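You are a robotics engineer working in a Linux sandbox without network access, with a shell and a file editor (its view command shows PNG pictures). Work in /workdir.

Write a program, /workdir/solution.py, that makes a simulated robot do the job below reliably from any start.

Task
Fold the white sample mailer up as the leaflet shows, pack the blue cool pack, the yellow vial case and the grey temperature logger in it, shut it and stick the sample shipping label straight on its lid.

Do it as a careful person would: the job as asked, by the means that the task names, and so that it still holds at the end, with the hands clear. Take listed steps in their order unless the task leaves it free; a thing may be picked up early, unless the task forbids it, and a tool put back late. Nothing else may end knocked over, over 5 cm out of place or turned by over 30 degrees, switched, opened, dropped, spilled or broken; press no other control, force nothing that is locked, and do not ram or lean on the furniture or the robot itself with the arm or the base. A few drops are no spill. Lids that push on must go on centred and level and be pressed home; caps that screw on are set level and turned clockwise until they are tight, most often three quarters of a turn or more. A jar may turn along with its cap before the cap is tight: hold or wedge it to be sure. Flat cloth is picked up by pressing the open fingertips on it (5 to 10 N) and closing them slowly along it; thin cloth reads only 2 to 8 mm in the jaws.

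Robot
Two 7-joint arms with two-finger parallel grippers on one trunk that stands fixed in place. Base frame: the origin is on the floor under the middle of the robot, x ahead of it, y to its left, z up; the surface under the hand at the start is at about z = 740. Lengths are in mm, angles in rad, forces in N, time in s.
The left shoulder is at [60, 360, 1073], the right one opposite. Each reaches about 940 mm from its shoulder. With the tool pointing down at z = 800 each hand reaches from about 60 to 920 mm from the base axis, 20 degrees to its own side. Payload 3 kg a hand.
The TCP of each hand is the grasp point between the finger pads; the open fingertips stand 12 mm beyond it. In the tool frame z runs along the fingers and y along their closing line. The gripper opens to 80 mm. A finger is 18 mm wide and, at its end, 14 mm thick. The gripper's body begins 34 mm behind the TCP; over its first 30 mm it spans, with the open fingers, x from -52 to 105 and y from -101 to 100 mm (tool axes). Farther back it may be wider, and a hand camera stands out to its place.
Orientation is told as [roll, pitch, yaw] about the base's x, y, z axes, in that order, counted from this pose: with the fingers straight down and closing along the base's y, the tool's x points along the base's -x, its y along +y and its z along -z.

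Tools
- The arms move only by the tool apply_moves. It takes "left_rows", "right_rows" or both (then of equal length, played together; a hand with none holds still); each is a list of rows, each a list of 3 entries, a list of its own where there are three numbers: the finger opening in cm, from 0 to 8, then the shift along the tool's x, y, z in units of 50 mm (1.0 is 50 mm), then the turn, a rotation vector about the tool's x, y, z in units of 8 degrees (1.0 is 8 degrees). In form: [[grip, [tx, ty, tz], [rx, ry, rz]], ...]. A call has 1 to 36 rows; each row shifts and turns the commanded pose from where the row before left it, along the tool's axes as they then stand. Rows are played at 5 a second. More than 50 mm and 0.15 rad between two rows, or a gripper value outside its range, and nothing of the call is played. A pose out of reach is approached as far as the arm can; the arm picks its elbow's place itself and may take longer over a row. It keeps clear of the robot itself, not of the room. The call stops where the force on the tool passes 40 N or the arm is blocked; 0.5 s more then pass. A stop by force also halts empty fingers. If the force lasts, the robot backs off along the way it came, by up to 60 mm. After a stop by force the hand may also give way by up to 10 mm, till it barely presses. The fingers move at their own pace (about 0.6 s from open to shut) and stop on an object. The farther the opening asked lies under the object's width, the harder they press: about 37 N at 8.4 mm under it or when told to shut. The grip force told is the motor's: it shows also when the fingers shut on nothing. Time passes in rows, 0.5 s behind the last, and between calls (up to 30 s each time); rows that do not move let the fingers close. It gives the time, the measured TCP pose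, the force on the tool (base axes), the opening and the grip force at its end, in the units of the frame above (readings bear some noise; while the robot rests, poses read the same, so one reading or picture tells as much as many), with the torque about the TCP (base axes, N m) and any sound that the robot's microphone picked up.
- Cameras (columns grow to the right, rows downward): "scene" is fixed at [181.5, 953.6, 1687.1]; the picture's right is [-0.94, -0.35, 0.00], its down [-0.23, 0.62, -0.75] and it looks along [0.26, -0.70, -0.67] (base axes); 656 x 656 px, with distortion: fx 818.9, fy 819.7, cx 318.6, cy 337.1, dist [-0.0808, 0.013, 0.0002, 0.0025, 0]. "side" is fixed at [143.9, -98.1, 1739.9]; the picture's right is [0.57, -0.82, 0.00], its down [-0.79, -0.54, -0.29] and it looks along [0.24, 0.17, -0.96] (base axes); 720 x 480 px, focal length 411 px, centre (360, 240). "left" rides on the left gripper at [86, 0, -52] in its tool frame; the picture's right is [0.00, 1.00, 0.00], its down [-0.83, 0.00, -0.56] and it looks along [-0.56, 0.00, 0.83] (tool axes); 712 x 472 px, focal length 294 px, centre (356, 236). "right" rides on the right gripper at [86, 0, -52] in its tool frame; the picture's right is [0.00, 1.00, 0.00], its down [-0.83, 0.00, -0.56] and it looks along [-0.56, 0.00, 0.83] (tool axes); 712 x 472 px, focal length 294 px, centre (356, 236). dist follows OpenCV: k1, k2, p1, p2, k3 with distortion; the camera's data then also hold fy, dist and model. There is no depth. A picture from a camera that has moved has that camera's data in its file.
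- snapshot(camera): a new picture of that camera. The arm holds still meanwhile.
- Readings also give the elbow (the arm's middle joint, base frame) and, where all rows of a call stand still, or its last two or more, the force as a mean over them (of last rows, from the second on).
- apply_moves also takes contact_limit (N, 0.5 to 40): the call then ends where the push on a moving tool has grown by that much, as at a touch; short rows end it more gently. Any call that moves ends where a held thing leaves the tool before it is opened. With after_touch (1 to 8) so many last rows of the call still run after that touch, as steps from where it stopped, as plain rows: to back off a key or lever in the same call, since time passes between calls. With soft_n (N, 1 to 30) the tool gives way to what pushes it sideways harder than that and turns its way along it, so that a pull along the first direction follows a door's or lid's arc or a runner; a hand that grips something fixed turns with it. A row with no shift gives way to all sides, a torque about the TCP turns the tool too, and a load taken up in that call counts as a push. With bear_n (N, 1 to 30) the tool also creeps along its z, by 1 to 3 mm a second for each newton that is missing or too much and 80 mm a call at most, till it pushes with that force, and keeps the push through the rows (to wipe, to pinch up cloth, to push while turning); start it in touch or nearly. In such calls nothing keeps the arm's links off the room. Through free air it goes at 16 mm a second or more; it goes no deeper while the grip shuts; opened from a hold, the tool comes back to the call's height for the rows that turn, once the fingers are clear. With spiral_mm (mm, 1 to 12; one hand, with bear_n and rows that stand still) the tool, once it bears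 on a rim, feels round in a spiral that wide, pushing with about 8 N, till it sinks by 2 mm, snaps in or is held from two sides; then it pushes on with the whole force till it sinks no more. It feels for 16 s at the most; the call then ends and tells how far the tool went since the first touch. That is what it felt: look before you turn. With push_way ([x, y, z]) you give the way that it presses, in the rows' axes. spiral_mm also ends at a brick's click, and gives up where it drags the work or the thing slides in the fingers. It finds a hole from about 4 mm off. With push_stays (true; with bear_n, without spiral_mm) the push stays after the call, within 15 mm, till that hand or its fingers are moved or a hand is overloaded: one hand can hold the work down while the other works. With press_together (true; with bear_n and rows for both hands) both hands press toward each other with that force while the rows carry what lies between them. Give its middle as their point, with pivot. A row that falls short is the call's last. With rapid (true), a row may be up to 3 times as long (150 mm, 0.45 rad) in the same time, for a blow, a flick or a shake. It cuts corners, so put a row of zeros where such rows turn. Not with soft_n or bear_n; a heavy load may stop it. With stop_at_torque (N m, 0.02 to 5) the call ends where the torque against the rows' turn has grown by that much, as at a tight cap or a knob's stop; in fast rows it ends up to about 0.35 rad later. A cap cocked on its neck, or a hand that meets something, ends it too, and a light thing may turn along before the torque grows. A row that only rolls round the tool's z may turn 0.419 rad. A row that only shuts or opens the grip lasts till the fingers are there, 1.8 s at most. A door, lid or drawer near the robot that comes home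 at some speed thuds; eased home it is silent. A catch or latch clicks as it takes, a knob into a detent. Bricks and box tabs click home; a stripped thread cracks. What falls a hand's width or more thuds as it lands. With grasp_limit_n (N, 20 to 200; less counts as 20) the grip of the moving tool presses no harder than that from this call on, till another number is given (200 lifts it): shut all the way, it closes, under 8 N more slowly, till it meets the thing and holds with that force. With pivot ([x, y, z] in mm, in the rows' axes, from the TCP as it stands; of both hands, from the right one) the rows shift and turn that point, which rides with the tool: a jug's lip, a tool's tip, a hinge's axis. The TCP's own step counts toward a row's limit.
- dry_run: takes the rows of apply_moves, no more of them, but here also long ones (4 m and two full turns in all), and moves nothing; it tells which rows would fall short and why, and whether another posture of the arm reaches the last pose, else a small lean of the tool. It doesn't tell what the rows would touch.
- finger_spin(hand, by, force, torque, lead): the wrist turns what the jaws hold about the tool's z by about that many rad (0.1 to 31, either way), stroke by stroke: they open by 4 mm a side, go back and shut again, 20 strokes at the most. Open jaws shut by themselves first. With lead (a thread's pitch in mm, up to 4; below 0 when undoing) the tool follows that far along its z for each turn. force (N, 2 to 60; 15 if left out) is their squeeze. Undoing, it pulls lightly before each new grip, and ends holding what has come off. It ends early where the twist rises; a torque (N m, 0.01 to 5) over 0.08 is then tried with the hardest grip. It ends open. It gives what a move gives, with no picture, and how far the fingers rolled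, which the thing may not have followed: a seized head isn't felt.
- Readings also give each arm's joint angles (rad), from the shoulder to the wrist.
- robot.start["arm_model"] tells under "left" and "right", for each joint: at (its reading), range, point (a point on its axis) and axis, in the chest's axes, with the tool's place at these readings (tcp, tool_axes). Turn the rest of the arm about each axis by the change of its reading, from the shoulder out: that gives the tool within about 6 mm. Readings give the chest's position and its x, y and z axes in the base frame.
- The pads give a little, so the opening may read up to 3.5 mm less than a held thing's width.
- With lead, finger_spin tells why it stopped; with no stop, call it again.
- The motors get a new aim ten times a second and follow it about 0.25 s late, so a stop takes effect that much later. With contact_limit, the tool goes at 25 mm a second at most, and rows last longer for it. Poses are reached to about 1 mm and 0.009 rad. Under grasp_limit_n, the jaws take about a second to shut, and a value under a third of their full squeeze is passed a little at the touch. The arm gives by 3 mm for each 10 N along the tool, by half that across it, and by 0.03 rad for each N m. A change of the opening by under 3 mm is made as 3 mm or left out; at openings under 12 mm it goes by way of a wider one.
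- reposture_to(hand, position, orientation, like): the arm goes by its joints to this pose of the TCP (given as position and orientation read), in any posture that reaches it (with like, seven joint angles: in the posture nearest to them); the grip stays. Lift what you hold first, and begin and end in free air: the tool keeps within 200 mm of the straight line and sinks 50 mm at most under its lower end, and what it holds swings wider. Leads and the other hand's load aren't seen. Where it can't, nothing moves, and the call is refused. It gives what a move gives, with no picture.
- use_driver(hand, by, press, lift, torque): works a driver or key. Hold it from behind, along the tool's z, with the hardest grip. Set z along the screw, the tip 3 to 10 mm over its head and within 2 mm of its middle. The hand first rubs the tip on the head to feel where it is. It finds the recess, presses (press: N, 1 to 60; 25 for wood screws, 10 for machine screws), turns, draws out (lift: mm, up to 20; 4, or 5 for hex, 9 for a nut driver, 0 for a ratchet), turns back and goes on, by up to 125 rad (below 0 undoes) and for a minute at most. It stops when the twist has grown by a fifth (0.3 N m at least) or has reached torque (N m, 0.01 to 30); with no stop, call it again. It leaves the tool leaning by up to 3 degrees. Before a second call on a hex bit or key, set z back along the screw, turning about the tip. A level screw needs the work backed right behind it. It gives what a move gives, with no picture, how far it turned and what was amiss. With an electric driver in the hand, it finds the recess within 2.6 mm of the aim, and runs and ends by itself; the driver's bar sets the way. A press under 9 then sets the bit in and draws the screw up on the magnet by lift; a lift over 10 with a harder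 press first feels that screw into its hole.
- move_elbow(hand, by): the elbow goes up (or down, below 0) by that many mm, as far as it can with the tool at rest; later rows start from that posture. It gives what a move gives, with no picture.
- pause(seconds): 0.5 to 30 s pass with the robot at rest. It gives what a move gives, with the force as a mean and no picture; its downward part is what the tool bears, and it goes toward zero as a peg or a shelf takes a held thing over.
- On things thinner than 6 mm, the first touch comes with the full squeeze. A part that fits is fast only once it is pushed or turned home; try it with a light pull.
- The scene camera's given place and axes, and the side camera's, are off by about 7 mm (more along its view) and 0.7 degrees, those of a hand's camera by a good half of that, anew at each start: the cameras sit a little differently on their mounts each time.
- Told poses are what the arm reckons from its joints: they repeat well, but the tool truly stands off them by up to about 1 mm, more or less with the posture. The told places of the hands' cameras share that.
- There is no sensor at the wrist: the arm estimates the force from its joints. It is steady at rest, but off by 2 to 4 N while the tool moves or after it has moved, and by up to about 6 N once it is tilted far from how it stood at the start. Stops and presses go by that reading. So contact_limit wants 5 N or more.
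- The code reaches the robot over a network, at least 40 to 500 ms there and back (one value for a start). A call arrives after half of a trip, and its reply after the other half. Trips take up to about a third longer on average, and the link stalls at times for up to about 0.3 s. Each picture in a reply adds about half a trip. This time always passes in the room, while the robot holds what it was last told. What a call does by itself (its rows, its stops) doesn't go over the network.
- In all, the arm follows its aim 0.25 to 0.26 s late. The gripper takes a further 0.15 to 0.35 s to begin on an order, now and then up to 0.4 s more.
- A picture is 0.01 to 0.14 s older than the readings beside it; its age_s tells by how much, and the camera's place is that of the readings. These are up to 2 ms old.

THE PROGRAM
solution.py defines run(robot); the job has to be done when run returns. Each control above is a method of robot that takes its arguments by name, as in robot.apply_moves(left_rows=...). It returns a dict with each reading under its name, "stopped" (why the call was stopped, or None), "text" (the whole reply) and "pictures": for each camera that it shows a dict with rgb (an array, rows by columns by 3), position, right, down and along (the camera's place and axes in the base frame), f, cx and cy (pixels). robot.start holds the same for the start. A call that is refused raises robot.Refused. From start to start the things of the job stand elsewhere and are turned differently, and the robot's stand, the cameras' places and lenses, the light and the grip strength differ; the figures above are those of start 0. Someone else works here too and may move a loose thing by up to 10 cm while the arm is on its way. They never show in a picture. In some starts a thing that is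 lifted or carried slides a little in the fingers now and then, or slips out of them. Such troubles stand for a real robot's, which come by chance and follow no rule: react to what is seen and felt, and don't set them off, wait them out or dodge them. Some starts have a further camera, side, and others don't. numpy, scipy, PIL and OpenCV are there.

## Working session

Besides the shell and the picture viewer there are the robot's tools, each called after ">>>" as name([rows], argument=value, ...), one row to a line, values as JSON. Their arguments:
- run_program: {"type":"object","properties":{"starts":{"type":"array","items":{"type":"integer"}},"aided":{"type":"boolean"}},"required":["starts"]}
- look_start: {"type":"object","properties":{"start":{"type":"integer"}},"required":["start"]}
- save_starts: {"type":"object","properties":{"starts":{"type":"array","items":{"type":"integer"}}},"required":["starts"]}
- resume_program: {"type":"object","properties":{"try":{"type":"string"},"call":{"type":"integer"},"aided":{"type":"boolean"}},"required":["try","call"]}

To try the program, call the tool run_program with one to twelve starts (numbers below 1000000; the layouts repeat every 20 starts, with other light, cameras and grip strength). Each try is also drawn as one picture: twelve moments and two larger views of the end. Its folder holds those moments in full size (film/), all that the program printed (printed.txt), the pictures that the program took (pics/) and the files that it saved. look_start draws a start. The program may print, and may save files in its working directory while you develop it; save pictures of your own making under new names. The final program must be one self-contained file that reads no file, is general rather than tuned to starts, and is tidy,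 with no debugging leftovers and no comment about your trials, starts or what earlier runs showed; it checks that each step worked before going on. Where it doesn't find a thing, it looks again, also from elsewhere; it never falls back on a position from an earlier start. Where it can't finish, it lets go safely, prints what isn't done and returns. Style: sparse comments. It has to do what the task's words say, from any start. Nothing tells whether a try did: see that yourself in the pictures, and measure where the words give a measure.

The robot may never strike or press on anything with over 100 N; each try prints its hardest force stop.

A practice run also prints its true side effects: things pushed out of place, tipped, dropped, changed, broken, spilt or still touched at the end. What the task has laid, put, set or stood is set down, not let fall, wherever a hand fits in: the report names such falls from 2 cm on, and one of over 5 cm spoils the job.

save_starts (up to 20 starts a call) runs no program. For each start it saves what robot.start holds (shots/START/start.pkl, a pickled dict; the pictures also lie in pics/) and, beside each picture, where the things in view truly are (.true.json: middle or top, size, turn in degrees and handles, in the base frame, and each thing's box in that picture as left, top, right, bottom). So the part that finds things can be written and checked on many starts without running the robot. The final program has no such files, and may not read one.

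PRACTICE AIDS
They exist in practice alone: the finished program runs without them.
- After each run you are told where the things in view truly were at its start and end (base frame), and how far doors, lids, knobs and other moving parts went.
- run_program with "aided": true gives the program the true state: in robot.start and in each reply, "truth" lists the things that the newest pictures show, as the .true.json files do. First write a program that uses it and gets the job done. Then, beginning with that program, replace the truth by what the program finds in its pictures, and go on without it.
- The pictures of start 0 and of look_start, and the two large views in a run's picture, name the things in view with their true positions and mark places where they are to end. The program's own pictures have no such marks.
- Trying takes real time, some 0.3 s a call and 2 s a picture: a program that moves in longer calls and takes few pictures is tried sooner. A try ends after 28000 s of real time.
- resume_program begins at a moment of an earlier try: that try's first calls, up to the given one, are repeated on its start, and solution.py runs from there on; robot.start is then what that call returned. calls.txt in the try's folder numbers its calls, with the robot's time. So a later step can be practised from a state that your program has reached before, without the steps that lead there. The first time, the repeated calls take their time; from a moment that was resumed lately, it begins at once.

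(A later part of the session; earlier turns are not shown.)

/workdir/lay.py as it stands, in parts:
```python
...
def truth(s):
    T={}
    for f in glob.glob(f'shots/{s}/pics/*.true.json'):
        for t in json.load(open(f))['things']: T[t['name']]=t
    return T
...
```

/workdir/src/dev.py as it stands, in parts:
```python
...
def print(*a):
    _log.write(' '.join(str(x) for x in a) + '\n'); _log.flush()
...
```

```bash
cd /workdir; cat src/fold.py src/pack.py src/lid.py r.py
```

```text
SIDE = {'right': 1, 'left': -1}
OTHER = {'right': 'left', 'left': 'right'}
HINGE_V, HINGE_U, EAR_U, CARD = 56.5, 93.3, 90.5, 1.5


def sided(hand, heading, lean=0, toward=0):
    """A tool orientation told for the right hand, mirrored for the left."""
    return tool(heading, lean, toward) if hand == 'right' else tool(180 - heading, lean, 180 - toward)


def against(point, normal, R, grip=0, finger=None, overlap=0):
    """The pose in which the fingertips, or the one farthest along `finger`, touch a panel's face at `point`."""
    n = R.T @ normal
    half, y = (grip / 2 + 14, 0) if finger is None else (7, np.sign(R[:, 1] @ finger) * (grip / 2 + 7))
    return at(point + normal * (CARD + 9 * abs(n[0]) + half * abs(n[1]) + overlap * max(0, n[2])), R, grip, y=y)


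def turned(pose, pivot, axis, deg, shift=(0, 0, 0)):
    Q = rot(axis, deg)
    return pivot + Q @ (pose[0] - pivot) + shift, Q @ pose[1], pose[2]


def raised(pose, by, grip=None):
    return pose[0] + by * Z, pose[1], pose[2] if grip is None else grip


def moved(pose, *by):
    return pose[0] + by, pose[1], pose[2]


def span(a, b, step):
    return np.linspace(a, b, int(np.ceil(abs(b - a) / step)) + 1)


def hold(b, h, q, R, g, n=22):
    b.go({h: foot((*q, 8), R, g)})
    b.go({h: foot((*q, 2), R, g)}, 6)
    b.go({h: foot((*q, 3 - n / 2.3), R, g)}, 10); show(b, 'hold')


def unhold(b, h, rise=100):
    b.go({h: b.pose(h, (0, 0, 14))}, 20)
    b.go({h: b.pose(h, (0, 0, rise - 14))})


def park(b, h, R=None):
    return at((SIDE[h] * 270, 10, 230), sided(h, -90) if R is None else R, b.grip[h])


def slide(b, x, y, yaw):
    R = {'right': tool(-90, 12, 135), 'left': tool(-90, 12, -45)}
    tips = lambda out, z: {h: at((s * (143 + out), -s * (58.5 + out), z), R[h], 0, -s * 9, s * 14) for h, s in SIDE.items()}
    b.go(tips(6, 130)); true_frame(b, 'left')
    b.go(tips(6, 6)); b.go(tips(6, -2.5), 6); show(b)
    b.go(tips(0, -1.5), 10); show(b)
    shift = b.local((x, y, TABLE)); turn = wrap(yaw - b.yaw)
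    b.go({h: [turned(p, 0 * Z, Z, turn * t, shift * t) for t in span(0, 1, 0.2)[1:]] for h, p in tips(0, -1.5).items()}, 40, 12); show(b)
    b.frame(x, y, yaw)
    b.go(tips(5, 0), 20); b.go(tips(5, 150)); true_frame(b, 'left'); print(b.origin, b.yaw)


def fold_front(b):
    H, R = tool(90, 22, 90), tool(90, 42, -90)
    P = lambda a: against(vec(-44, -HINGE_V - 36 * cos(a), CARD + 36 * sin(a)), vec(0, -sin(a), -cos(a)), R, overlap=22)
    low = lambda v, z: at((-44, v, z), R, 0, x=9)
    b.go({'left': at((-200, 0, 170), tool(90), 0), 'right': at((170, 30, 170), tool(90), 80)}); true_frame(b, 'left')
    b.go({'left': [low(-115, 100), low(-120, 10), low(-112, -28), low(-95, -28)]}, 120); show(b)
    b.go({'right': at((60, 30, 70), H, 80)})
    hold(b, 'right', (25, 15), H, 80)
    for A in ((0, 10, 20), (30, 45, 60), (75, 90, 105), (120, 128), (139,)):
        b.go({'left': [P(a) for a in A]}, 30); show(b, A[-1])
    b.robot.pause(seconds=9); show(b)
    b.go({'left': [P(a) for a in (115, 95, 70)] + [at((-120, -100, 110), R, 0)]}, 60); show(b, 'rest')
    unhold(b, 'right', 30)


def pinch_pose(h, wall, grip, u=58):
    pose = vec(SIDE[h] * u, -HINGE_V, 48), sided(h, 0, 27, 0), grip
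    return turned(pose, vec(0, -HINGE_V, CARD), X, 90 - wall)


def pinch(b, h, wall=80):
    b.go({h: moved(pinch_pose(h, wall, 40), 0, -35, 90)}); true_frame(b, h)
    wall = ang(b, 'front wall')
    b.go({h: [raised(pinch_pose(h, wall, 40), 35), pinch_pose(h, wall, 40)]}, 100)
    b.go({h: pinch_pose(h, wall, 0)}, wait=3, grasp_limit_n=25); show(b, 'pinch')
    return wall


def let_go(b, h, wall=80):
    b.go({h: pinch_pose(h, wall, 0)}, 20, 15)
    b.go({h: pinch_pose(h, wall, 30)}, wait=3)
    b.go({h: [raised(pinch_pose(h, wall, 30), 32), moved(pinch_pose(h, wall, 30), 0, -35, 100)]}); show(b, 'free')


def lift_back(b):
    H = tool(90, 22, 90)
    b.go({'right': foot((70, 98, 40), H, 0), 'left': at((-190, -40, 170), tool(180), 40)})
    wall = pinch(b, 'left')
    hold(b, 'right', (70, 98), H, 0, 16)
    P = lambda t: turned(pinch_pose('left', wall + 0.7 * t, 0), 0 * Z, X, 0, 113 * vec(0, 1 - cos(t), sin(t)))
    for A in ((10, 20, 30, 40), (50, 60, 70), (78,), (86,)):
        b.go({'left': [P(t) for t in A]}, 50); show(b, A[-1])
    b.robot.pause(seconds=9)
    b.go({'left': [P(t) for t in (72, 60, 46)]}, 50); show(b)
    b.go({'right': [b.pose('right', (0, 0, 20)), b.pose('right', (60, 10, 80)), b.pose('right', (190, -20, 150))]}, 100); show(b)
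    b.go({'left': [P(t) for t in (34, 22, 10, 0)]}, 50); show(b)
    let_go(b, 'left', wall)


def fold_back(b):
    H = tool(0, 24, 0)
    def P(a, out=0):
        lean, u = 72, 101
        r = np.interp(a, (35, 90), (132, 118))
        return against(vec(-u - out, HINGE_V + r * cos(a), CARD + r * sin(a)), vec(0, sin(a), -cos(a)), tool(0, lean, 180), overlap=(131 - u) / sin(lean))
    b.go({'right': foot((168, 0, 110), H, 76), 'left': at((-260, 60, 220), tool(-90), 0)}); true_frame(b, 'right')
    hold(b, 'right', (168, 0), H, 76, 17)
    a0 = ang(b, 'back wall') - 5
    b.go({'left': [raised(P(a0, 50), 110), P(a0, 35), P(a0)]}, 150, 60); show(b)
    for A in ((a0 + 10,), (55,), (65,), (80,), (95, 110), (120, 135), (146,), (155,)):
        b.go({'left': [P(a) for a in A]}, 50); show(b, A[-1])
    b.robot.pause(seconds=9); show(b)
    b.go({'left': [P(a) for a in (135, 115, 95, 78)] + [P(78, 50)]}, 80); show(b, 'rest')
    b.go({'left': at((-250, 20, 200), tool(-90), 40)})
    unhold(b, 'right', 140)


def upright(b, h, wall):
    b.go({h: [pinch_pose(h, 90, 0), raised(pinch_pose(h, 90, 0), -4)]}, 10, 15); show(b, 'upright')


def carry(b, h, wall, x, y, yaw):
    b.go({h: raised(pinch_pose(h, wall, 0), 2)}, 10)
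    b.frame(x, y, yaw)
    b.go({h: raised(pinch_pose(h, wall, 0), 2)}, 60, 15); show(b, 'carried')


def fold_ears(b, h, to=None):
    s, g = SIDE[h], OTHER[h]
    b.go({h: at((s * 260, 20, 190), sided(h, 0), 80)})
    wall = pinch(b, g)
    if to is not None: carry(b, g, wall, *to)
    upright(b, g, wall)
    def B(a, out=0):
        turn = np.clip(a, 0, 90)
        R = sided(h, -turn, np.interp(a, (35, 90), (25, 10)), -turn)
        d, n = vec(s * cos(a), -sin(a), 0), vec(s * sin(a), cos(a), 0)
        r = np.interp(a, (40, 90), (44, 38))
        return against(vec(s * EAR_U, HINGE_V + 4, np.interp(a, (40, 90), (16, 24))) + (r + out) * d, n, R, 80, finger=-(vec(s * sin(turn), cos(turn), 0)))
    b.go({h: [raised(B(-15, 70), 110), B(-15, 35), B(-15)]}, 120, 60); show(b)
    for A in ((0, 15, 30), (45, 60), (75, 90), (105, 120), (135, 150)):
        b.go({h: [B(a) for a in A]}, 40); show(b, A[-1])
    b.robot.pause(seconds=9); show(b)
    b.go({h: [B(a) for a in (130, 110, 90)] + [raised(B(80), 10), raised(B(80, 30), 60)]}, 60); show(b, 'rest')
    R = sided(h, 0, 15, 0)
    def F(a):
        d, n = vec(s * cos(a), sin(a), 0), vec(s * sin(a), -cos(a), 0)
        return against(vec(s * EAR_U, -HINGE_V, 28) + 37 * d, n, R, 80, finger=Y)
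    b.go({h: [raised(F(-15), 70), F(-15)]}, 120, 60); show(b)
    for A in ((0, 15, 30), (45, 60, 75, 90), (105, 120, 135, 145)):
        b.go({h: [F(a) for a in A]}, 40); show(b, A[-1])
    b.robot.pause(seconds=9); show(b)
    b.go({h: [F(a) for a in (125, 105, 85, 65)] + [raised(F(65), 110)]}, 80); show(b, 'rest')
    return wall


def crease_side(b, h):
    s, g = SIDE[h], OTHER[h]
    grasp = pinch_pose(g, 90, 0)
    b.go({h: at((s * 380, -20, 260), tool(-90), 80)})
    T = lambda a: turned(grasp, vec(s * HINGE_U, 0, CARD), s * Y, a, (-s * 0.8 * a, 0, min(a, 2)))
    for A in ((0, 10, 20), (30, 40), (50, 60)):
        b.go({g: [T(a) for a in A]}, 60, 25); show(b, A[-1])
    b.robot.pause(seconds=4)
    b.go({g: [T(a) for a in (45, 30, 15, 0)]}, 60, 25); show(b)
    b.go({g: raised(grasp, -4)}, 10); show(b)


def roll_side(b, h, a0=21):
    s, g = SIDE[h], OTHER[h]
    R = tool(-90)
    def U(a, out=0):
        return at((s * (HINGE_U + 121 * cos(a) + 8.5 + out), -8, 121 * sin(a) - 12), R, 80, y=-47 * np.sign(R[0, 1]) * s)
    def V(a):
        root = vec(s * (HINGE_U - 6.9 * sin(a / 2)), -8, 59.5 + 6.9 * cos(a / 2))
        return against(root + 40 * vec(-s * sin(a), 0, cos(a)), vec(s * cos(a), 0, sin(a)), R, 80, finger=-s * X)
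    b.go({h: [raised(U(a0, 8), 90), U(a0, 8)]}); show(b)
    for A in ((a0, 45, 60), (75, 90)):
        b.go({h: [U(a) for a in A]}, 50); show(b, A[-1])
    for A in ((0, 15, 30), (45, 60, 75, 90), (105, 120), (135, 145)):
        b.go({h: [V(a) for a in A]}, 40); show(b, A[-1])
    z = b.pose(h)[0][2]
    S = lambda gap, z: (vec(s * (95.3 - gap / 2), -8, z), R, gap)
    inner = s * b.pose(h)[0][0] - 40
    b.go({h: [(vec(s * (inner + k / 2), -8, z), R, k) for k in span(80, 95.3 - inner, 5)]}, 12); show(b, 'straddle')
    for gap, z in ((24, 36), (17, 32), (12, 29), (12, 27), (12, 25), (12, 22), (12, 19)):
        b.go({h: S(gap, z)}, 8, wait=4, grasp_limit_n=25); show(b, (gap, z))
        if 'click' in b.read['text']:
            print({k: v for k, v in b.read.items() if not k.startswith(('left', 'right', 'chest', 'truth', 'text', 'pic'))})
            break
    b.go({h: (S(12, 34)[0], R, 30)}, 15, wait=3); show(b, 'open')
    b.go({h: [b.pose(h, (0, 0, 65)), b.pose(h, (s * 140, 0, 130))]}); true_frame(b, h); show(b)


ITEMS = {'blue cool pack': (89, 50, 17), 'yellow vial case': (72, 46, 18), 'grey temperature logger': (66, 36, 16)}
AHEAD = 14


def pick(b, h, name, x, y, heading):
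    """Takes an item across its width, a little toward the end that `heading` points to."""
    width = ITEMS[name][1]
    b.frame(x, y, heading + 90)
    P = lambda z, grip: at((0, -AHEAD, z), tool(-90), grip)
    b.go({h: [raised(b.pose(h), max(0, 250 - b.pose(h)[0][2])), P(240, 80), P(40, 80)]}); show(b)
    b.go({h: P(7, 80)}, 60)
    b.go({h: P(7, 0)}, wait=4, grasp_limit_n=25); show(b, 'grasp'); print(b.read[h + '_gripper_force'])
    b.go({h: [P(30, 0), P(240, 0)]}, 120); show(b, 'lifted')


def lay(b, h, name, side):
    width = ITEMS[name][1]
    if side:
        inner = vec(side * (71 - width), 0, 4.5)
        pose = turned(at(inner + (side * width / 2, -AHEAD, 7), tool(-90), 0), inner, -side * Y, 19)
    else:
        pose = at((2, -AHEAD, 22.5), tool(-90), 0)
    over = (pose[0] + (-side * 10, -10, 75), pose[1], 0)
    b.go({h: [(over[0] + (0, -70, 150), tool(-90), 0), (over[0] + (0, -30, 20), over[1], 0), over]}); show(b)
    b.go({h: [(pose[0] + (-side * 6, 0, 15), pose[1], 0)]}, 60)
    b.go({h: pose}, 20); show(b, 'down')
    b.go({h: (*pose[:2], width + 7)}, wait=3); show(b, 'open')
    b.go({h: [(over[0], over[1], width + 7)]}, 60)
    b.go({h: [(over[0] + (0, -70, 150), tool(-90), 80)]}); show(b)


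LID_HINGE = vec(0, HINGE_V, 59.5)


def wing_pose(h, gap, grip=None):
    """Fingers from the side, the rear one flat behind the upright lid."""
    return at((SIDE[h] * 56, HINGE_V + 2.5 - gap / 2, 104), sided(h, 180, 78, 0), gap if grip is None else grip)


def fold_wing(b, h):
    s, R = SIDE[h], wing_pose(h, 80)[1]
    def W(a):
        d, n = vec(s * cos(a), -sin(a), 0), vec(s * sin(a), cos(a), 0)
        return against(vec(s * 82, HINGE_V, 104) + np.interp(a, (45, 110), (36, 32)) * d, n, R, 80, finger=-Y)
    b.go({h: [moved(W(-25), s * 90, -60, 110), moved(W(-25), s * 70, 0, 0), W(-25)]}, 150, 60); show(b)
    for A in ((-10, 0, 15), (30, 45), (60, 75, 90), (105, 120, 135, 145)):
        b.go({h: [W(a) for a in A]}, 40); show(b, A[-1])
    gap = HINGE_V + 2.5 - (b.pose(h)[0][1] - 40)
    b.go({h: [moved(wing_pose(h, k), 0, k - gap, 0) for k in span(80, gap, 8)]}, 25); show(b, 'straddle')
    b.attempt({h: [wing_pose(h, 14), wing_pose(h, 7, 0)]}, 10, wait=4, grasp_limit_n=25); show(b, 'flat')
    b.go({h: raised(b.pose(h), -2)}, 10); show(b)


def fold_tuck(b):
    R, top = tool(0), vec(30, HINGE_V, 169.5)
    def T(a):
        return against(top + 35 * vec(0, -sin(a), cos(a)), vec(0, cos(a), sin(a)), R, 80, finger=-Y)
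    b.go({'right': [moved(T(-20), 60, -120, 60), raised(T(-20), 50), T(-20)]}); show(b)
    for A in ((-10, 0, 15), (30, 45), (60, 75, 90), (105, 120, 135)):
        b.go({'right': [T(a) for a in A]}, 40); show(b, A[-1])
    p = b.pose('right')[0]
    gap = HINGE_V + 2.5 - (p[1] - 40)
    S = lambda k, front: (vec(p[0], front + k / 2, p[2]), R, k)
    b.go({'right': [S(k, p[1] - 40) for k in span(80, gap, 8)]}, 25); show(b, 'straddle')
    b.attempt({'right': S(TUCK, HINGE_V + 2.5 - TUCK)}, 10, wait=4, grasp_limit_n=25); show(b, 'flat')
    b.robot.pause(seconds=8)
    b.attempt({'right': S(70, HINGE_V - 45)}, 30, wait=2)
    b.go({'right': [raised(b.pose('right'), 70), moved(b.pose('right'), 170, -40, 70)]}); show(b, 'rest')


def crease_lid(b):
    P = lambda h, a, grip=0: turned(raised(wing_pose(h, 7, grip), -2), LID_HINGE, X, a)
    for A in ((10, 20), (30, 40)):
        b.go({h: [P(h, a) for a in A] for h in HANDS}, 30, 20); show(b, A[-1])
    b.robot.pause(seconds=8)
    b.go({h: [P(h, a) for a in (30, 20)] for h in HANDS}, 30, 20); show(b)
    b.attempt({h: P(h, 20, 60) for h in HANDS}, wait=4); show(b, 'open')
    b.go({h: [moved(P(h, 20, 60), SIDE[h] * 50, 0, 0), moved(P(h, 20, 60), SIDE[h] * 120, 0, 30)] for h in HANDS}, 60); show(b, 'rest')


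def shut(b, h='right'):
    s = SIDE[h]
    def frame(l):
        return vec(0, -sin(l), cos(l)), vec(0, cos(l), sin(l))
    def P(l, gap, r, lean=25):
        along, out = frame(l)
        R = sided(h, 0, lean, -90)
        return at(LID_HINGE + r * along + CARD * out, R, gap, y=np.sign(R[1, 1]) * gap / 2)
    def G(l, tuck, reach, lean=25):
        along, out = frame(l)
        front = LID_HINGE + 110 * along + reach * frame(l + tuck)[0] + CARD * frame(l + tuck)[1]
        gap = (CARD - (front - LID_HINGE) @ out) / (vec(0, cos(lean), sin(lean)) @ out)
        R = sided(h, 0, lean, -90)
        return at(front, R, gap, y=-np.sign(R[1, 1]) * gap / 2)
    l = ang(b, 'lid') + ang(b, 'back wall') - 90
    b.go({h: [raised(P(l - 8, 80, 85), 90), P(l - 8, 80, 85)]}); show(b)
    for A in ((l, 30), (40,), (50,), (56,)):
        b.go({h: [P(a, 80, 82) for a in A]}, 30); show(b, A[-1])
    for a in ((56, 95, 34), (56, 108, 34), (57, 120, 34), (62, 117, 33), (67, 112, 31), (72, 106, 27)):
        b.attempt({h: G(*a)}, 15, wait=1); show(b, a)
    b.attempt({h: P(72, 70, 80)}, 30); show(b)
    for a in ((78, 70, 84, 16), (84, 70, 88, 10), (90, 70, 90, 10), (92, 70, 90, 10)):
        b.attempt({h: P(*a)}, 15); show(b, a)
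    b.go({h: raised(b.pose(h), 100)}, 60); b.robot.pause(seconds=3); show(b, 'shut')
TUCK=12
def main(b):
    b.go({'left':at((-300,-20,240),tool(-90),80),'right':at((200,-60,200),tool(0),40)})
    w=pinch(b,'right',90);upright(b,'right',w)
    fold_wing(b,'left');let_go(b,'right',90)
    fold_tuck(b);fold_wing(b,'right');crease_lid(b)
    b.go({'left':at((-300,-20,240),tool(-90),80),'right':[moved(b.pose('right'),0,0,150),at((40,-60,260),tool(0),80)]})
    true_frame(b,'right');show(b)
    shut(b)
```

View /workdir/start0/pics/000_scene.png

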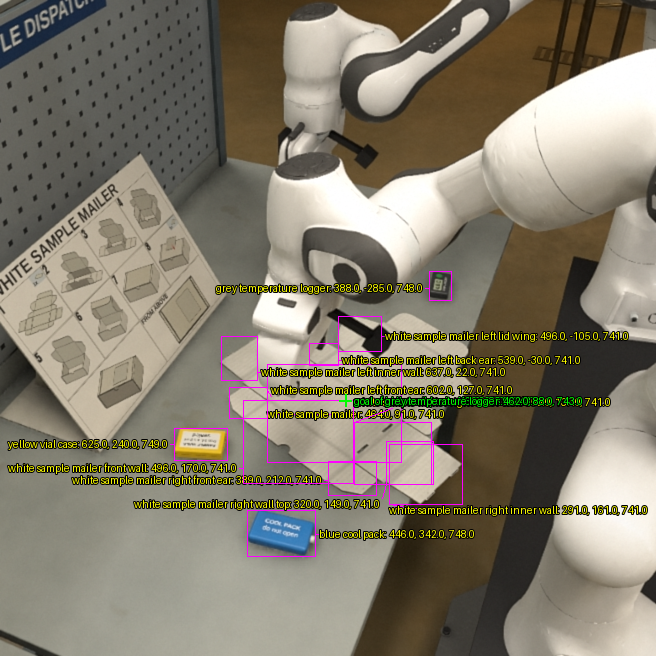

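```bash
cd /workdir; cat fake.py; ls runs | tail -3; ls runs/$(ls runs | tail -1); ls shots/11 shots/11/pics; cat lay.py top.py mont.py
```

```text
import sys,re
from fitarm import *
import fitarm
XA=np.load('arm.npy')
class Fake:
    class Refused(Exception): pass
    def __init__(s):
        s.q={h:np.array(M[h]['at']) for h in HANDS};s.p={h:fk(h,s.q[h])[:2] for h in HANDS};s.g={h:80 for h in HANDS};s.start=s.state();s.worst=[]
    def state(s):
        d=dict(stopped=None,text='',clock=0)
        for h in HANDS:
            d[h+'_position']=s.p[h][0];d[h+'_orientation']=Rotation.from_matrix(s.p[h][1]@DOWN.T).as_euler('xyz');d[h+'_opening']=s.g[h];d[h+'_force']=np.zeros(3)
        return d
    def frames(s,h):
        P,Q,J=fk(h,s.q[h]);w=J[4][1]+C;a5,a6,a7=J[4][0],J[5][0],J[6][0]
        return [(P,Q),(w,np.array([np.cross(a6,a7),a6,a7]).T),(w,np.array([np.cross(a6,a5),a6,a5]).T)]
    def apply_moves(s,**kw):
        rows={h:kw[h+'_rows'] for h in HANDS if h+'_rows' in kw};G=999;Jm=(9,0,0);W=999
        for k in range(len(next(iter(rows.values())))):
            for h,r in rows.items():
                g,t,w=r[k];p,R=s.p[h];s.p[h]=p+R@np.array(t)*50,R@Rotation.from_rotvec(np.array(w)*np.radians(8)).as_matrix();s.g[h]=g*10
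                assert np.linalg.norm(t)<=1.001 and np.linalg.norm(w)*np.radians(8)<=0.1501,('row too long',t,w)
                q=s.q[h].copy();q[2]+=0.15*(M[h]['at'][2]-q[2]);q=s.q[h]=ik(h,*s.p[h],q);rg=np.array(M[h]['range']);m=np.minimum(q-rg[:,0],rg[:,1]-q)
                Jm=min(Jm,(round(m.min(),2),h,int(m.argmin())+1));F=s.frames(h);W=min(W,F[1][0][0],F[0][0][0]-210*F[0][1][0,2])
            G=min(G,gap(XA,pack([(s.frames('left'),s.frames('right'))]))[0])
        f=sys._getframe()
        while f.f_back and f.f_code.co_filename!='steps' or f.f_code.co_name in('go','bear','move','hold','unhold'): f=f.f_back
        if G<LIM or Jm[0]<0.08 or W<150: print(f'{f.f_code.co_name}:{f.f_lineno} gap {G:.0f}',Jm if Jm[0]<0.08 else '',f'wrist x {W:.0f}' if W<150 else '')
        return s.state()
    def pause(s,**k): return s.state()
    snapshot=pause
LIM=25
NOM={'lid':20,'front wall':90,'back wall':90,'left outer wall':33,'right outer wall':33}
show=lambda *a,**k:None;true_frame=lambda *a:None;ang=lambda b,n:NOM[n]
exec(compile(''.join(open('src/'+f+'.py').read() for f in ('fold','pack','lid'))+open('r.py').read(),'steps','exec'))
Fake.Refused=Exception
for x,y in eval(sys.argv[1]):
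    print('--',x,y);b=Arms(Fake());b.frame(x,y,-90);exec(sys.argv[2])
040_start11
041_start11
042_start11
calls.txt
film
film.png
log.txt
pics
printed.txt
solution.py
shots/11:
pics
start.pkl

shots/11/pics:
000_left.json
000_left.png
000_left.true.json
000_right.json
000_right.png
000_right.true.json
000_scene.json
000_scene.png
000_scene.true.json
000_side.json
000_side.png
000_side.true.json
import json,glob,pickle,numpy as np,cv2
def truth(s):
    T={}
    for f in glob.glob(f'shots/{s}/pics/*.true.json'):
        for t in json.load(open(f))['things']: T[t['name']]=t
    return T
OUT=[(-142,-113),(142,-113),(142,-58),(216,-53),(216,53),(142,58),(142,113),(82,114),(131,165),(131,200),(82,220),(77,275),(-77,275),(-82,220),(-131,200),(-131,165),(-82,114),(-142,113),(-142,58),(-216,53),(-216,-53),(-142,-58)]
if __name__=='__main__':
    tiles=[]
    for s in range(20):
        T=truth(s);im=np.full((300,380,3),255,np.uint8);k=1/3.2
        px=lambda P:np.stack([190-P[:,1]*k,300-(P[:,0]-150)*k],1).astype(np.int32)
        def poly(t,P,col):
            a=np.radians(t['yaw']);R=np.array([[np.cos(a),-np.sin(a)],[np.sin(a),np.cos(a)]])
            cv2.polylines(im,[px(np.array(P)@R.T+t.get('centre',t.get('top'))[:2])],True,col,1)
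        for x in range(200,1100,100): cv2.line(im,(0,int(300-(x-150)*k)),(380,int(300-(x-150)*k)),(235,235,235) if x!=500 else (200,255,200))
        cv2.line(im,(190,0),(190,300),(200,255,200))
        for n,t in T.items():
            if n=='white sample mailer': poly(t,OUT,(0,0,0))
            elif 'pivot' not in t and 'size' in t and 'yaw' in t:
                w,h=t['size'][:2];poly(t,[(-w/2,-h/2),(w/2,-h/2),(w/2,h/2),(-w/2,h/2)],(255,0,0) if 'blue' in n else (0,180,220) if 'yellow' in n else (0,0,255) if 'label' in n else (90,90,90))
        cv2.putText(im,str(s),(5,20),0,0.6,(0,0,0),2);cv2.rectangle(im,(0,0),(379,299),(0,0,0));tiles.append(im)
    cv2.imwrite('v/lay.png',np.vstack([np.hstack(tiles[i*4:i*4+4]) for i in range(5)]))
    s=pickle.load(open('shots/3/start.pkl','rb'));print(s['arm_model']['left']);print(s['arm_model'].keys());print(s['text'][:1500])
import json,numpy as np,cv2,pickle,os
from lay import truth
def proj(cam,P):
    P=P-np.array(cam['position']);d=P@cam['along'];x=(P@cam['right'])/d;y=(P@cam['down'])/d
    if 'dist' in cam:
        k1,k2,p1,p2,k3=cam['dist'];r=x*x+y*y;s=1+k1*r+k2*r*r+k3*r**3
        x,y=x*s+2*p1*x*y+p2*(r+2*x*x),y*s+p1*(r+2*y*y)+2*p2*x*y
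    return np.where(d>1,cam['cx']+cam['f']*x,-9),cam['cy']+cam.get('fy',cam['f'])*y
tiles=[]
for s in range(20):
    S=pickle.load(open(f'shots/{s}/start.pkl','rb'))
    k=3.4;yy,xx=np.meshgrid(np.arange(650,-650,-k),np.arange(1150,130,-k));P=np.stack([xx,yy,0*xx+740],-1)
    out=np.zeros(xx.shape+(3,),np.uint8)
    for n in ('scene','side','left','right'):
        if n not in S['pictures']: continue
        c=S['pictures'][n];x,y=proj(c,P);h,w=c['rgb'].shape[:2]
        m=(x>0)&(x<w-1)&(y>0)&(y<(h-1 if n in('scene','side') else h*0.62))
        o=cv2.remap(c['rgb'][...,::-1].copy(),x.astype('f4'),y.astype('f4'),cv2.INTER_LINEAR);out[m]=o[m]
    for x in range(200,1100,100): cv2.line(out,(0,int((1150-x)/k)),(12,int((1150-x)/k)),(0,0,255));cv2.putText(out,str(x//100),(14,int((1150-x)/k)+4),0,0.35,(0,0,255))
    cv2.putText(out,str(s),(340,20),0,0.6,(0,255,255),2);tiles.append(out)
cv2.imwrite('v/a.png',np.vstack([np.hstack(tiles[i*4:i*4+4]) for i in range(5)]))
import sys,cv2,numpy as np
def mont(files,out,cols=2,scale=1.0,labels=None):
    ims=[cv2.imread(f) if isinstance(f,str) else f for f in files]
    ims=[cv2.resize(i,None,fx=scale,fy=scale,interpolation=cv2.INTER_AREA if scale<1 else cv2.INTER_CUBIC) for i in ims]
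    h=max(i.shape[0] for i in ims);w=max(i.shape[1] for i in ims)
    rows=(len(ims)+cols-1)//cols
    M=np.zeros((rows*h,cols*w,3),np.uint8)
    for k,i in enumerate(ims):
        y,x=k//cols*h,k%cols*w
        M[y:y+i.shape[0],x:x+i.shape[1]]=i
        l=labels[k] if labels else (files[k][-28:] if isinstance(files[k],str) else str(k))
        cv2.putText(M,l,(x+3,y+14),0,0.45,(0,255,255),1)
    cv2.imwrite(out,M)
if __name__=='__main__':
    mont(sys.argv[4:],sys.argv[1],int(sys.argv[2]),float(sys.argv[3]))
```

```bash
cd /workdir; python3 lay.py > /dev/null; cat arm.py fitarm.py ik.py rect.py | head -150; python3 -c "
from lay import truth
import json
T=truth(11)
for n,t in T.items(): print(json.dumps(t)[:420])
"
```

```text
from fitarm import *
XA=np.load('arm.npy');XS=XA.reshape(-1,4);FW=rot(Z,-90)
def solve(h,pose,x=450,y=0):
    p=vec(x,y,740)+FW@pose[0];R=FW@pose[1]
    q=np.array(M[h]['at']);p0,R0,_=fk(h,q);a,b=split(R0,h),split(R,h)
    for t in np.linspace(0,1,14):
        q[2]+=0.15*(M[h]['at'][2]-q[2]);q=ik(h,p0+(p-p0)*min(1,2*t),join(a+(b-a)*t),q)
    P,Q,J=fk(h,q);w=J[4][1]+C;a5,a6,a7=J[4][0],J[5][0],J[6][0];rg=np.array(M[h]['range'])
    return [(P,Q),(w,np.array([np.cross(a6,a7),a6,a7]).T),(w,np.array([np.cross(a6,a5),a6,a5]).T)],q,np.minimum(q-rg[:,0],rg[:,1]-q).min()
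def both(l,r,x=450,y=0):
    A,B=solve('left',l,x,y),solve('right',r,x,y);T=pack([(A[0],B[0])])
    a=T[0][0]+np.einsum('jab,jb->ja',T[1][0],XS[:,:3]);b=T[2][0]+np.einsum('jab,jb->ja',T[3][0],XS[:,:3])
    d=np.linalg.norm(a[:,None]-b[None],axis=-1)-XS[:,3,None]-XS[:,3];i,j=np.unravel_index(d.argmin(),d.shape)
    N='tip y1 y2 cam neck blk f1 f2 w w1 BULGE fore'.split()
    return f'{d.min():.0f}({N[i]}/{N[j]})'+(f' JL{A[2]:.2f}' if A[2]<0.15 else '')+(f' JR{B[2]:.2f}' if B[2]<0.15 else '')
if __name__=='__main__':
  for h,s in (('left',-1),('right',1)):
    for l,tw in ((0,0),(15,90-90*s),(30,90-90*s),(45,90-90*s),(22,90),(42,-90),(30,90-45*s),(20,-90+45*s)):
        F,q,m=solve(h,(vec(0,0,30),tool(-90,l,tw),0));loc=lambda p:((p-vec(450,0,740))@FW).round()
        print(h,l,tw,'wrist',loc(F[1][0]),'bulge',loc(F[2][0]+F[2][1]@XS[10,:3]),'q5,6',q[4:6].round(1))
from ik import *
import json,pickle
from scipy.optimize import least_squares
def frames(h,p,R):
    q,_=reach(h,np.array(p),np.array(R));P,Q,J=fk(h,q)
    w=J[4][1]+C;a5,a6,a7=J[4][0],J[5][0],J[6][0]
    return [(P,Q),(w,np.array([np.cross(a6,a7),a6,a7]).T),(w,np.array([np.cross(a6,a5),a6,a5]).T)]
L=np.array([0,0,0,0,0,0,1,1,1,2,2,2])
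x0=np.array([[0,0,-10,25],[0,70,-65,40],[0,-70,-65,40],[90,0,-60,30],[0,0,-130,55],[0,0,-70,40],[88,0,0,55],[88,0,-50,55],[0,0,0,65],[0,50,0,65],[0,-50,0,65],[0,0,-100,60]],float)
def pack(K):
    return [np.array([[k[s][l][i] for l in L] for k in K]) for s in (0,1) for i in (0,1)]
def gap(x,T):
    x=x.reshape(-1,4);A=T[0]+np.einsum('kjab,jb->kja',T[1],x[:,:3]);B=T[2]+np.einsum('kjab,jb->kja',T[3],x[:,:3])
    return (np.linalg.norm(A[:,:,None]-B[:,None],axis=-1)-x[:,3,None]-x[:,3]).min((1,2))
if __name__=='__main__':
    D=[d for d in json.load(open('dry.json')) if 'other' in d['why'] and d['short'] and float(d['short'])<24]
    T=pack([(frames('left',*d['left']),frames('right',np.array(d['right'][0])-vec(0,float(d['short']),0),d['right'][1])) for d in D])
    f=lambda x:np.r_[gap(x,T),0.06*(x-x0.ravel())]
    best=min((least_squares(f,x0.ravel()+np.random.default_rng(k).normal(0,12,x0.size),loss='soft_l1',f_scale=4,max_nfev=60) for k in range(16)),key=lambda s:s.cost)
    print(best.x.reshape(-1,4).round().tolist(),np.percentile(gap(best.x,T),[2,10,50,90,98]));np.save('arm.npy',best.x)
import pickle,sys
exec(open('src/core.py').read())
np.set_printoptions(precision=2,suppress=True,linewidth=200)
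S=pickle.load(open('shots/3/start.pkl','rb'));M=S['arm_model'];C=vec(0,0,1073)
def fk(h,q):
    m=M[h];R=np.eye(3);t=np.zeros(3);J=[]
    for i in range(7):
        a=R@m['axis'][i];p=R@m['point'][i]+t;J.append((a,p))
        Q=Rotation.from_rotvec(a*(q[i]-m['at'][i])).as_matrix();R=Q@R;t=Q@(t-p)+p
    return R@m['tcp']+t+C,R@np.array(m['tool_axes']).T,J
def ik(h,p,R,q):
    q=np.array(q,float);rg=np.array(M[h]['range'])
    for it in range(30):
        P,Q,J=fk(h,q);e=np.r_[(p-P)/300,Rotation.from_matrix(R@Q.T).as_rotvec()]
        Jm=np.array([np.r_[np.cross(a,P-C-o)/300,a] for a,o in J]).T
        q+=np.linalg.pinv(Jm,1e-3)@e
        if np.linalg.norm(e)<1e-5: break
    return q
def reach(h,p,R):
    q=M[h]['at'];p0,R0,_=fk(h,q);a,b=split(R0,h),split(R,h)
    for t in np.linspace(0,1,25): q=ik(h,p0+(p-p0)*t,join(a+(b-a)*t),q)
    rg=np.array(M[h]['range']);return q,np.minimum(q-rg[:,0],rg[:,1]-q)
if __name__=='__main__':
    print(M['right']['range'],M['right']['axis'][6],M['right']['at'])
    F=rot(Z,-90)
    for x in (430,600):
      for hd,l,tw in ((0,45,180),(0,60,180),(180,25,180),(90,25,90),(-90,0,0),(-90,30,-90),(90,0,0),(90,50,-90),(-90,50,90),(-90,45,180),(90,45,180)):
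        q,m=reach('left',vec(x,30,770),F@tool(hd,l,tw));print(x,(hd,l,tw),q,'margin',m.min().round(2),m.argmin()+1)
import json,numpy as np,cv2,sys
def rect(f,c,yaw,z,s=3,U=(-240,240),V=(-140,290)):
    cam=json.load(open(f.replace('.png','.json')));im=cv2.imread(f)
    u,v=np.meshgrid(np.arange(U[0],U[1],1/s),np.arange(V[1],V[0],-1/s))
    a=np.radians(yaw)
    P=np.stack([c[0]+u*np.cos(a)-v*np.sin(a),c[1]+u*np.sin(a)+v*np.cos(a),0*u+z],-1)-cam['position']
    d=P@cam['along'];x=cam['cx']+cam['f']*(P@cam['right'])/d;y=cam['cy']+cam['f']*(P@cam['down'])/d
    o=cv2.remap(im,(x-.5).astype('f4'),(y-.5).astype('f4'),cv2.INTER_CUBIC)
    for k in range(U[0],U[1],20):
        cv2.line(o,((k-U[0])*s,0),((k-U[0])*s,8),(0,0,255));cv2.putText(o,str(k),((k-U[0])*s-10,20),0,0.35,(0,0,255))
    for k in range(V[0],V[1],20):
        cv2.line(o,(0,(V[1]-k)*s),(8,(V[1]-k)*s),(0,0,255));cv2.putText(o,str(k),(10,(V[1]-k)*s+4),0,0.35,(0,0,255))
    return o
if __name__=='__main__':
    cv2.imwrite('v/a.png',rect('runs/003_start7/pics/015_left.png',[423,-65],-64.6,743,s=3,U=(-220,220),V=(-120,290)))
{"name": "white sample mailer", "centre": [461.0, -40.0, 741.0], "size": [186.0, 113.0, 3.0], "yaw": -95.0, "tilt": 0, "foot_top_z": [740.0, 743.0], "box": [91, 0, 284, 45]}
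{"name": "blue cool pack", "centre": [453.0, 276.0, 748.0], "size": [89.0, 50.0, 17.0], "yaw": -2.0, "tilt": 0, "foot_top_z": [740.0, 757.0], "box": [484, 0, 540, 15]}
{"name": "white sample mailer inside", "top": [465.0, -40.0, 743.0], "size": [142.0, 86.0], "yaw": -95.0}
{"name": "yellow vial case", "centre": [680.0, 150.0, 749.0], "size": [72.0, 46.0, 18.0], "yaw": -160.0, "tilt": 0, "foot_top_z": [740.0, 758.0], "box": [348, 153, 399, 214]}
{"name": "grey temperature logger", "centre": [466.0, -414.0, 748.0], "size": [66.0, 36.0, 16.0], "yaw": 57.0, "tilt": 0, "foot_top_z": [740.0, 756.0]}
{"name": "sample shipping label", "centre": [649.0, -354.0, 815.0], "size": [70.0, 80.0, 0.0], "yaw": -106.0, "tilt": 0, "foot_top_z": [814.0, 816.0]}
{"name": "white sample mailer left back ear", "centre": [553.0, 68.0, 741.0], "handles": [[551.0, 88.0, 741.0]], "moves": "turns", "axis": [1.0, -0.08, 0.0], "pivot": [554.0, 43.0, 741.0], "now": 0.0, "shut_open": [90.0, 0.0], "box": [281, 48, 331, 102]}
{"name": "white sample mailer left lid wing", "centre": [639.0, 50.0, 741.0], "handles": [[652.0, 69.0, 741.0]], "moves": "turns", "axis": [1.0, -0.08, 0.0], "pivot": [634.0, 29.0, 741.0], "now": 0.0, "shut_open": [90.0, 0.0], "box": [277, 106, 319, 185]}
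{"name": "white sample mailer left inner wall", "centre": [475.0, 146.0, 741.0], "handles": [[477.0, 167.0, 741.0]], "moves": "turns", "axis": [1.0, -0.08, 0.0], "pivot": [473.0, 118.0, 741.0], "now": 0.0, "shut_open": [90.0, 0.0], "box": [346, 0, 407, 50]}
{"name": "white sample mailer left wall top", "centre": [473.0, 115.0, 741.0], "moves": "turns", "axis": [1.0, -0.08, 0.0], "pivot": [472.0, 111.0, 741.0], "now": 0.0, "shut_open": [90.0, 0.0], "box": [340, 0, 348, 48]}
{"name": "white sample mailer left outer wall", "centre": [470.0, 82.0, 741.0], "moves": "turns", "axis": [1.0, -0.08, 0.0], "pivot": [468.0, 53.0, 741.0], "now": -0.0, "shut_open": [90.0, 0.0], "box": [282, 0, 341, 52]}
{"name": "label feeder", "centre": [690.0, -366.0, 777.0], "size": [120.0, 118.0, 75.0], "yaw": -106.0, "tilt": 0, "foot_top_z": [740.0, 815.0], "box": [0, 157, 54, 262]}
{"name": "white sample mailer right inner wall", "centre": [446.0, -226.0, 741.0], "handles": [[444.0, -247.0, 741.0]], "moves": "turns", "axis": [-1.0, 0.08, 0.0], "pivot": [448.0, -197.0, 741.0], "now": 0.0, "shut_open": [90.0, 0.0], "box": [0, 0, 31, 16]}
{"name": "white sample mailer right wall top", "centre": [448.0, -194.0, 741.0], "moves": "turns", "axis": [-1.0, 0.08, 0.0], "pivot": [449.0, -191.0, 741.0], "now": 0.0, "shut_open": [90.0, 0.0], "box": [24, 0, 37, 16]}
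{"name": "white sample mailer right back ear", "centre": [535.0, -161.0, 741.0], "handles": [[530.0, -180.0, 741.0]], "moves": "turns", "axis": [-1.0, 0.08, 0.0], "pivot": [539.0, -136.0, 741.0], "now": 0.0, "shut_open": [90.0, 0.0], "box": [52, 25, 122, 87]}
{"name": "white sample mailer lid", "centre": [630.0, -53.0, 741.0], "moves": "turns", "axis": [-0.08, -1.0, 0.0], "pivot": [575.0, -49.0, 741.0], "now": -0.0, "shut_open": [90.0, 0.0], "box": [130, 90, 283, 190]}
```

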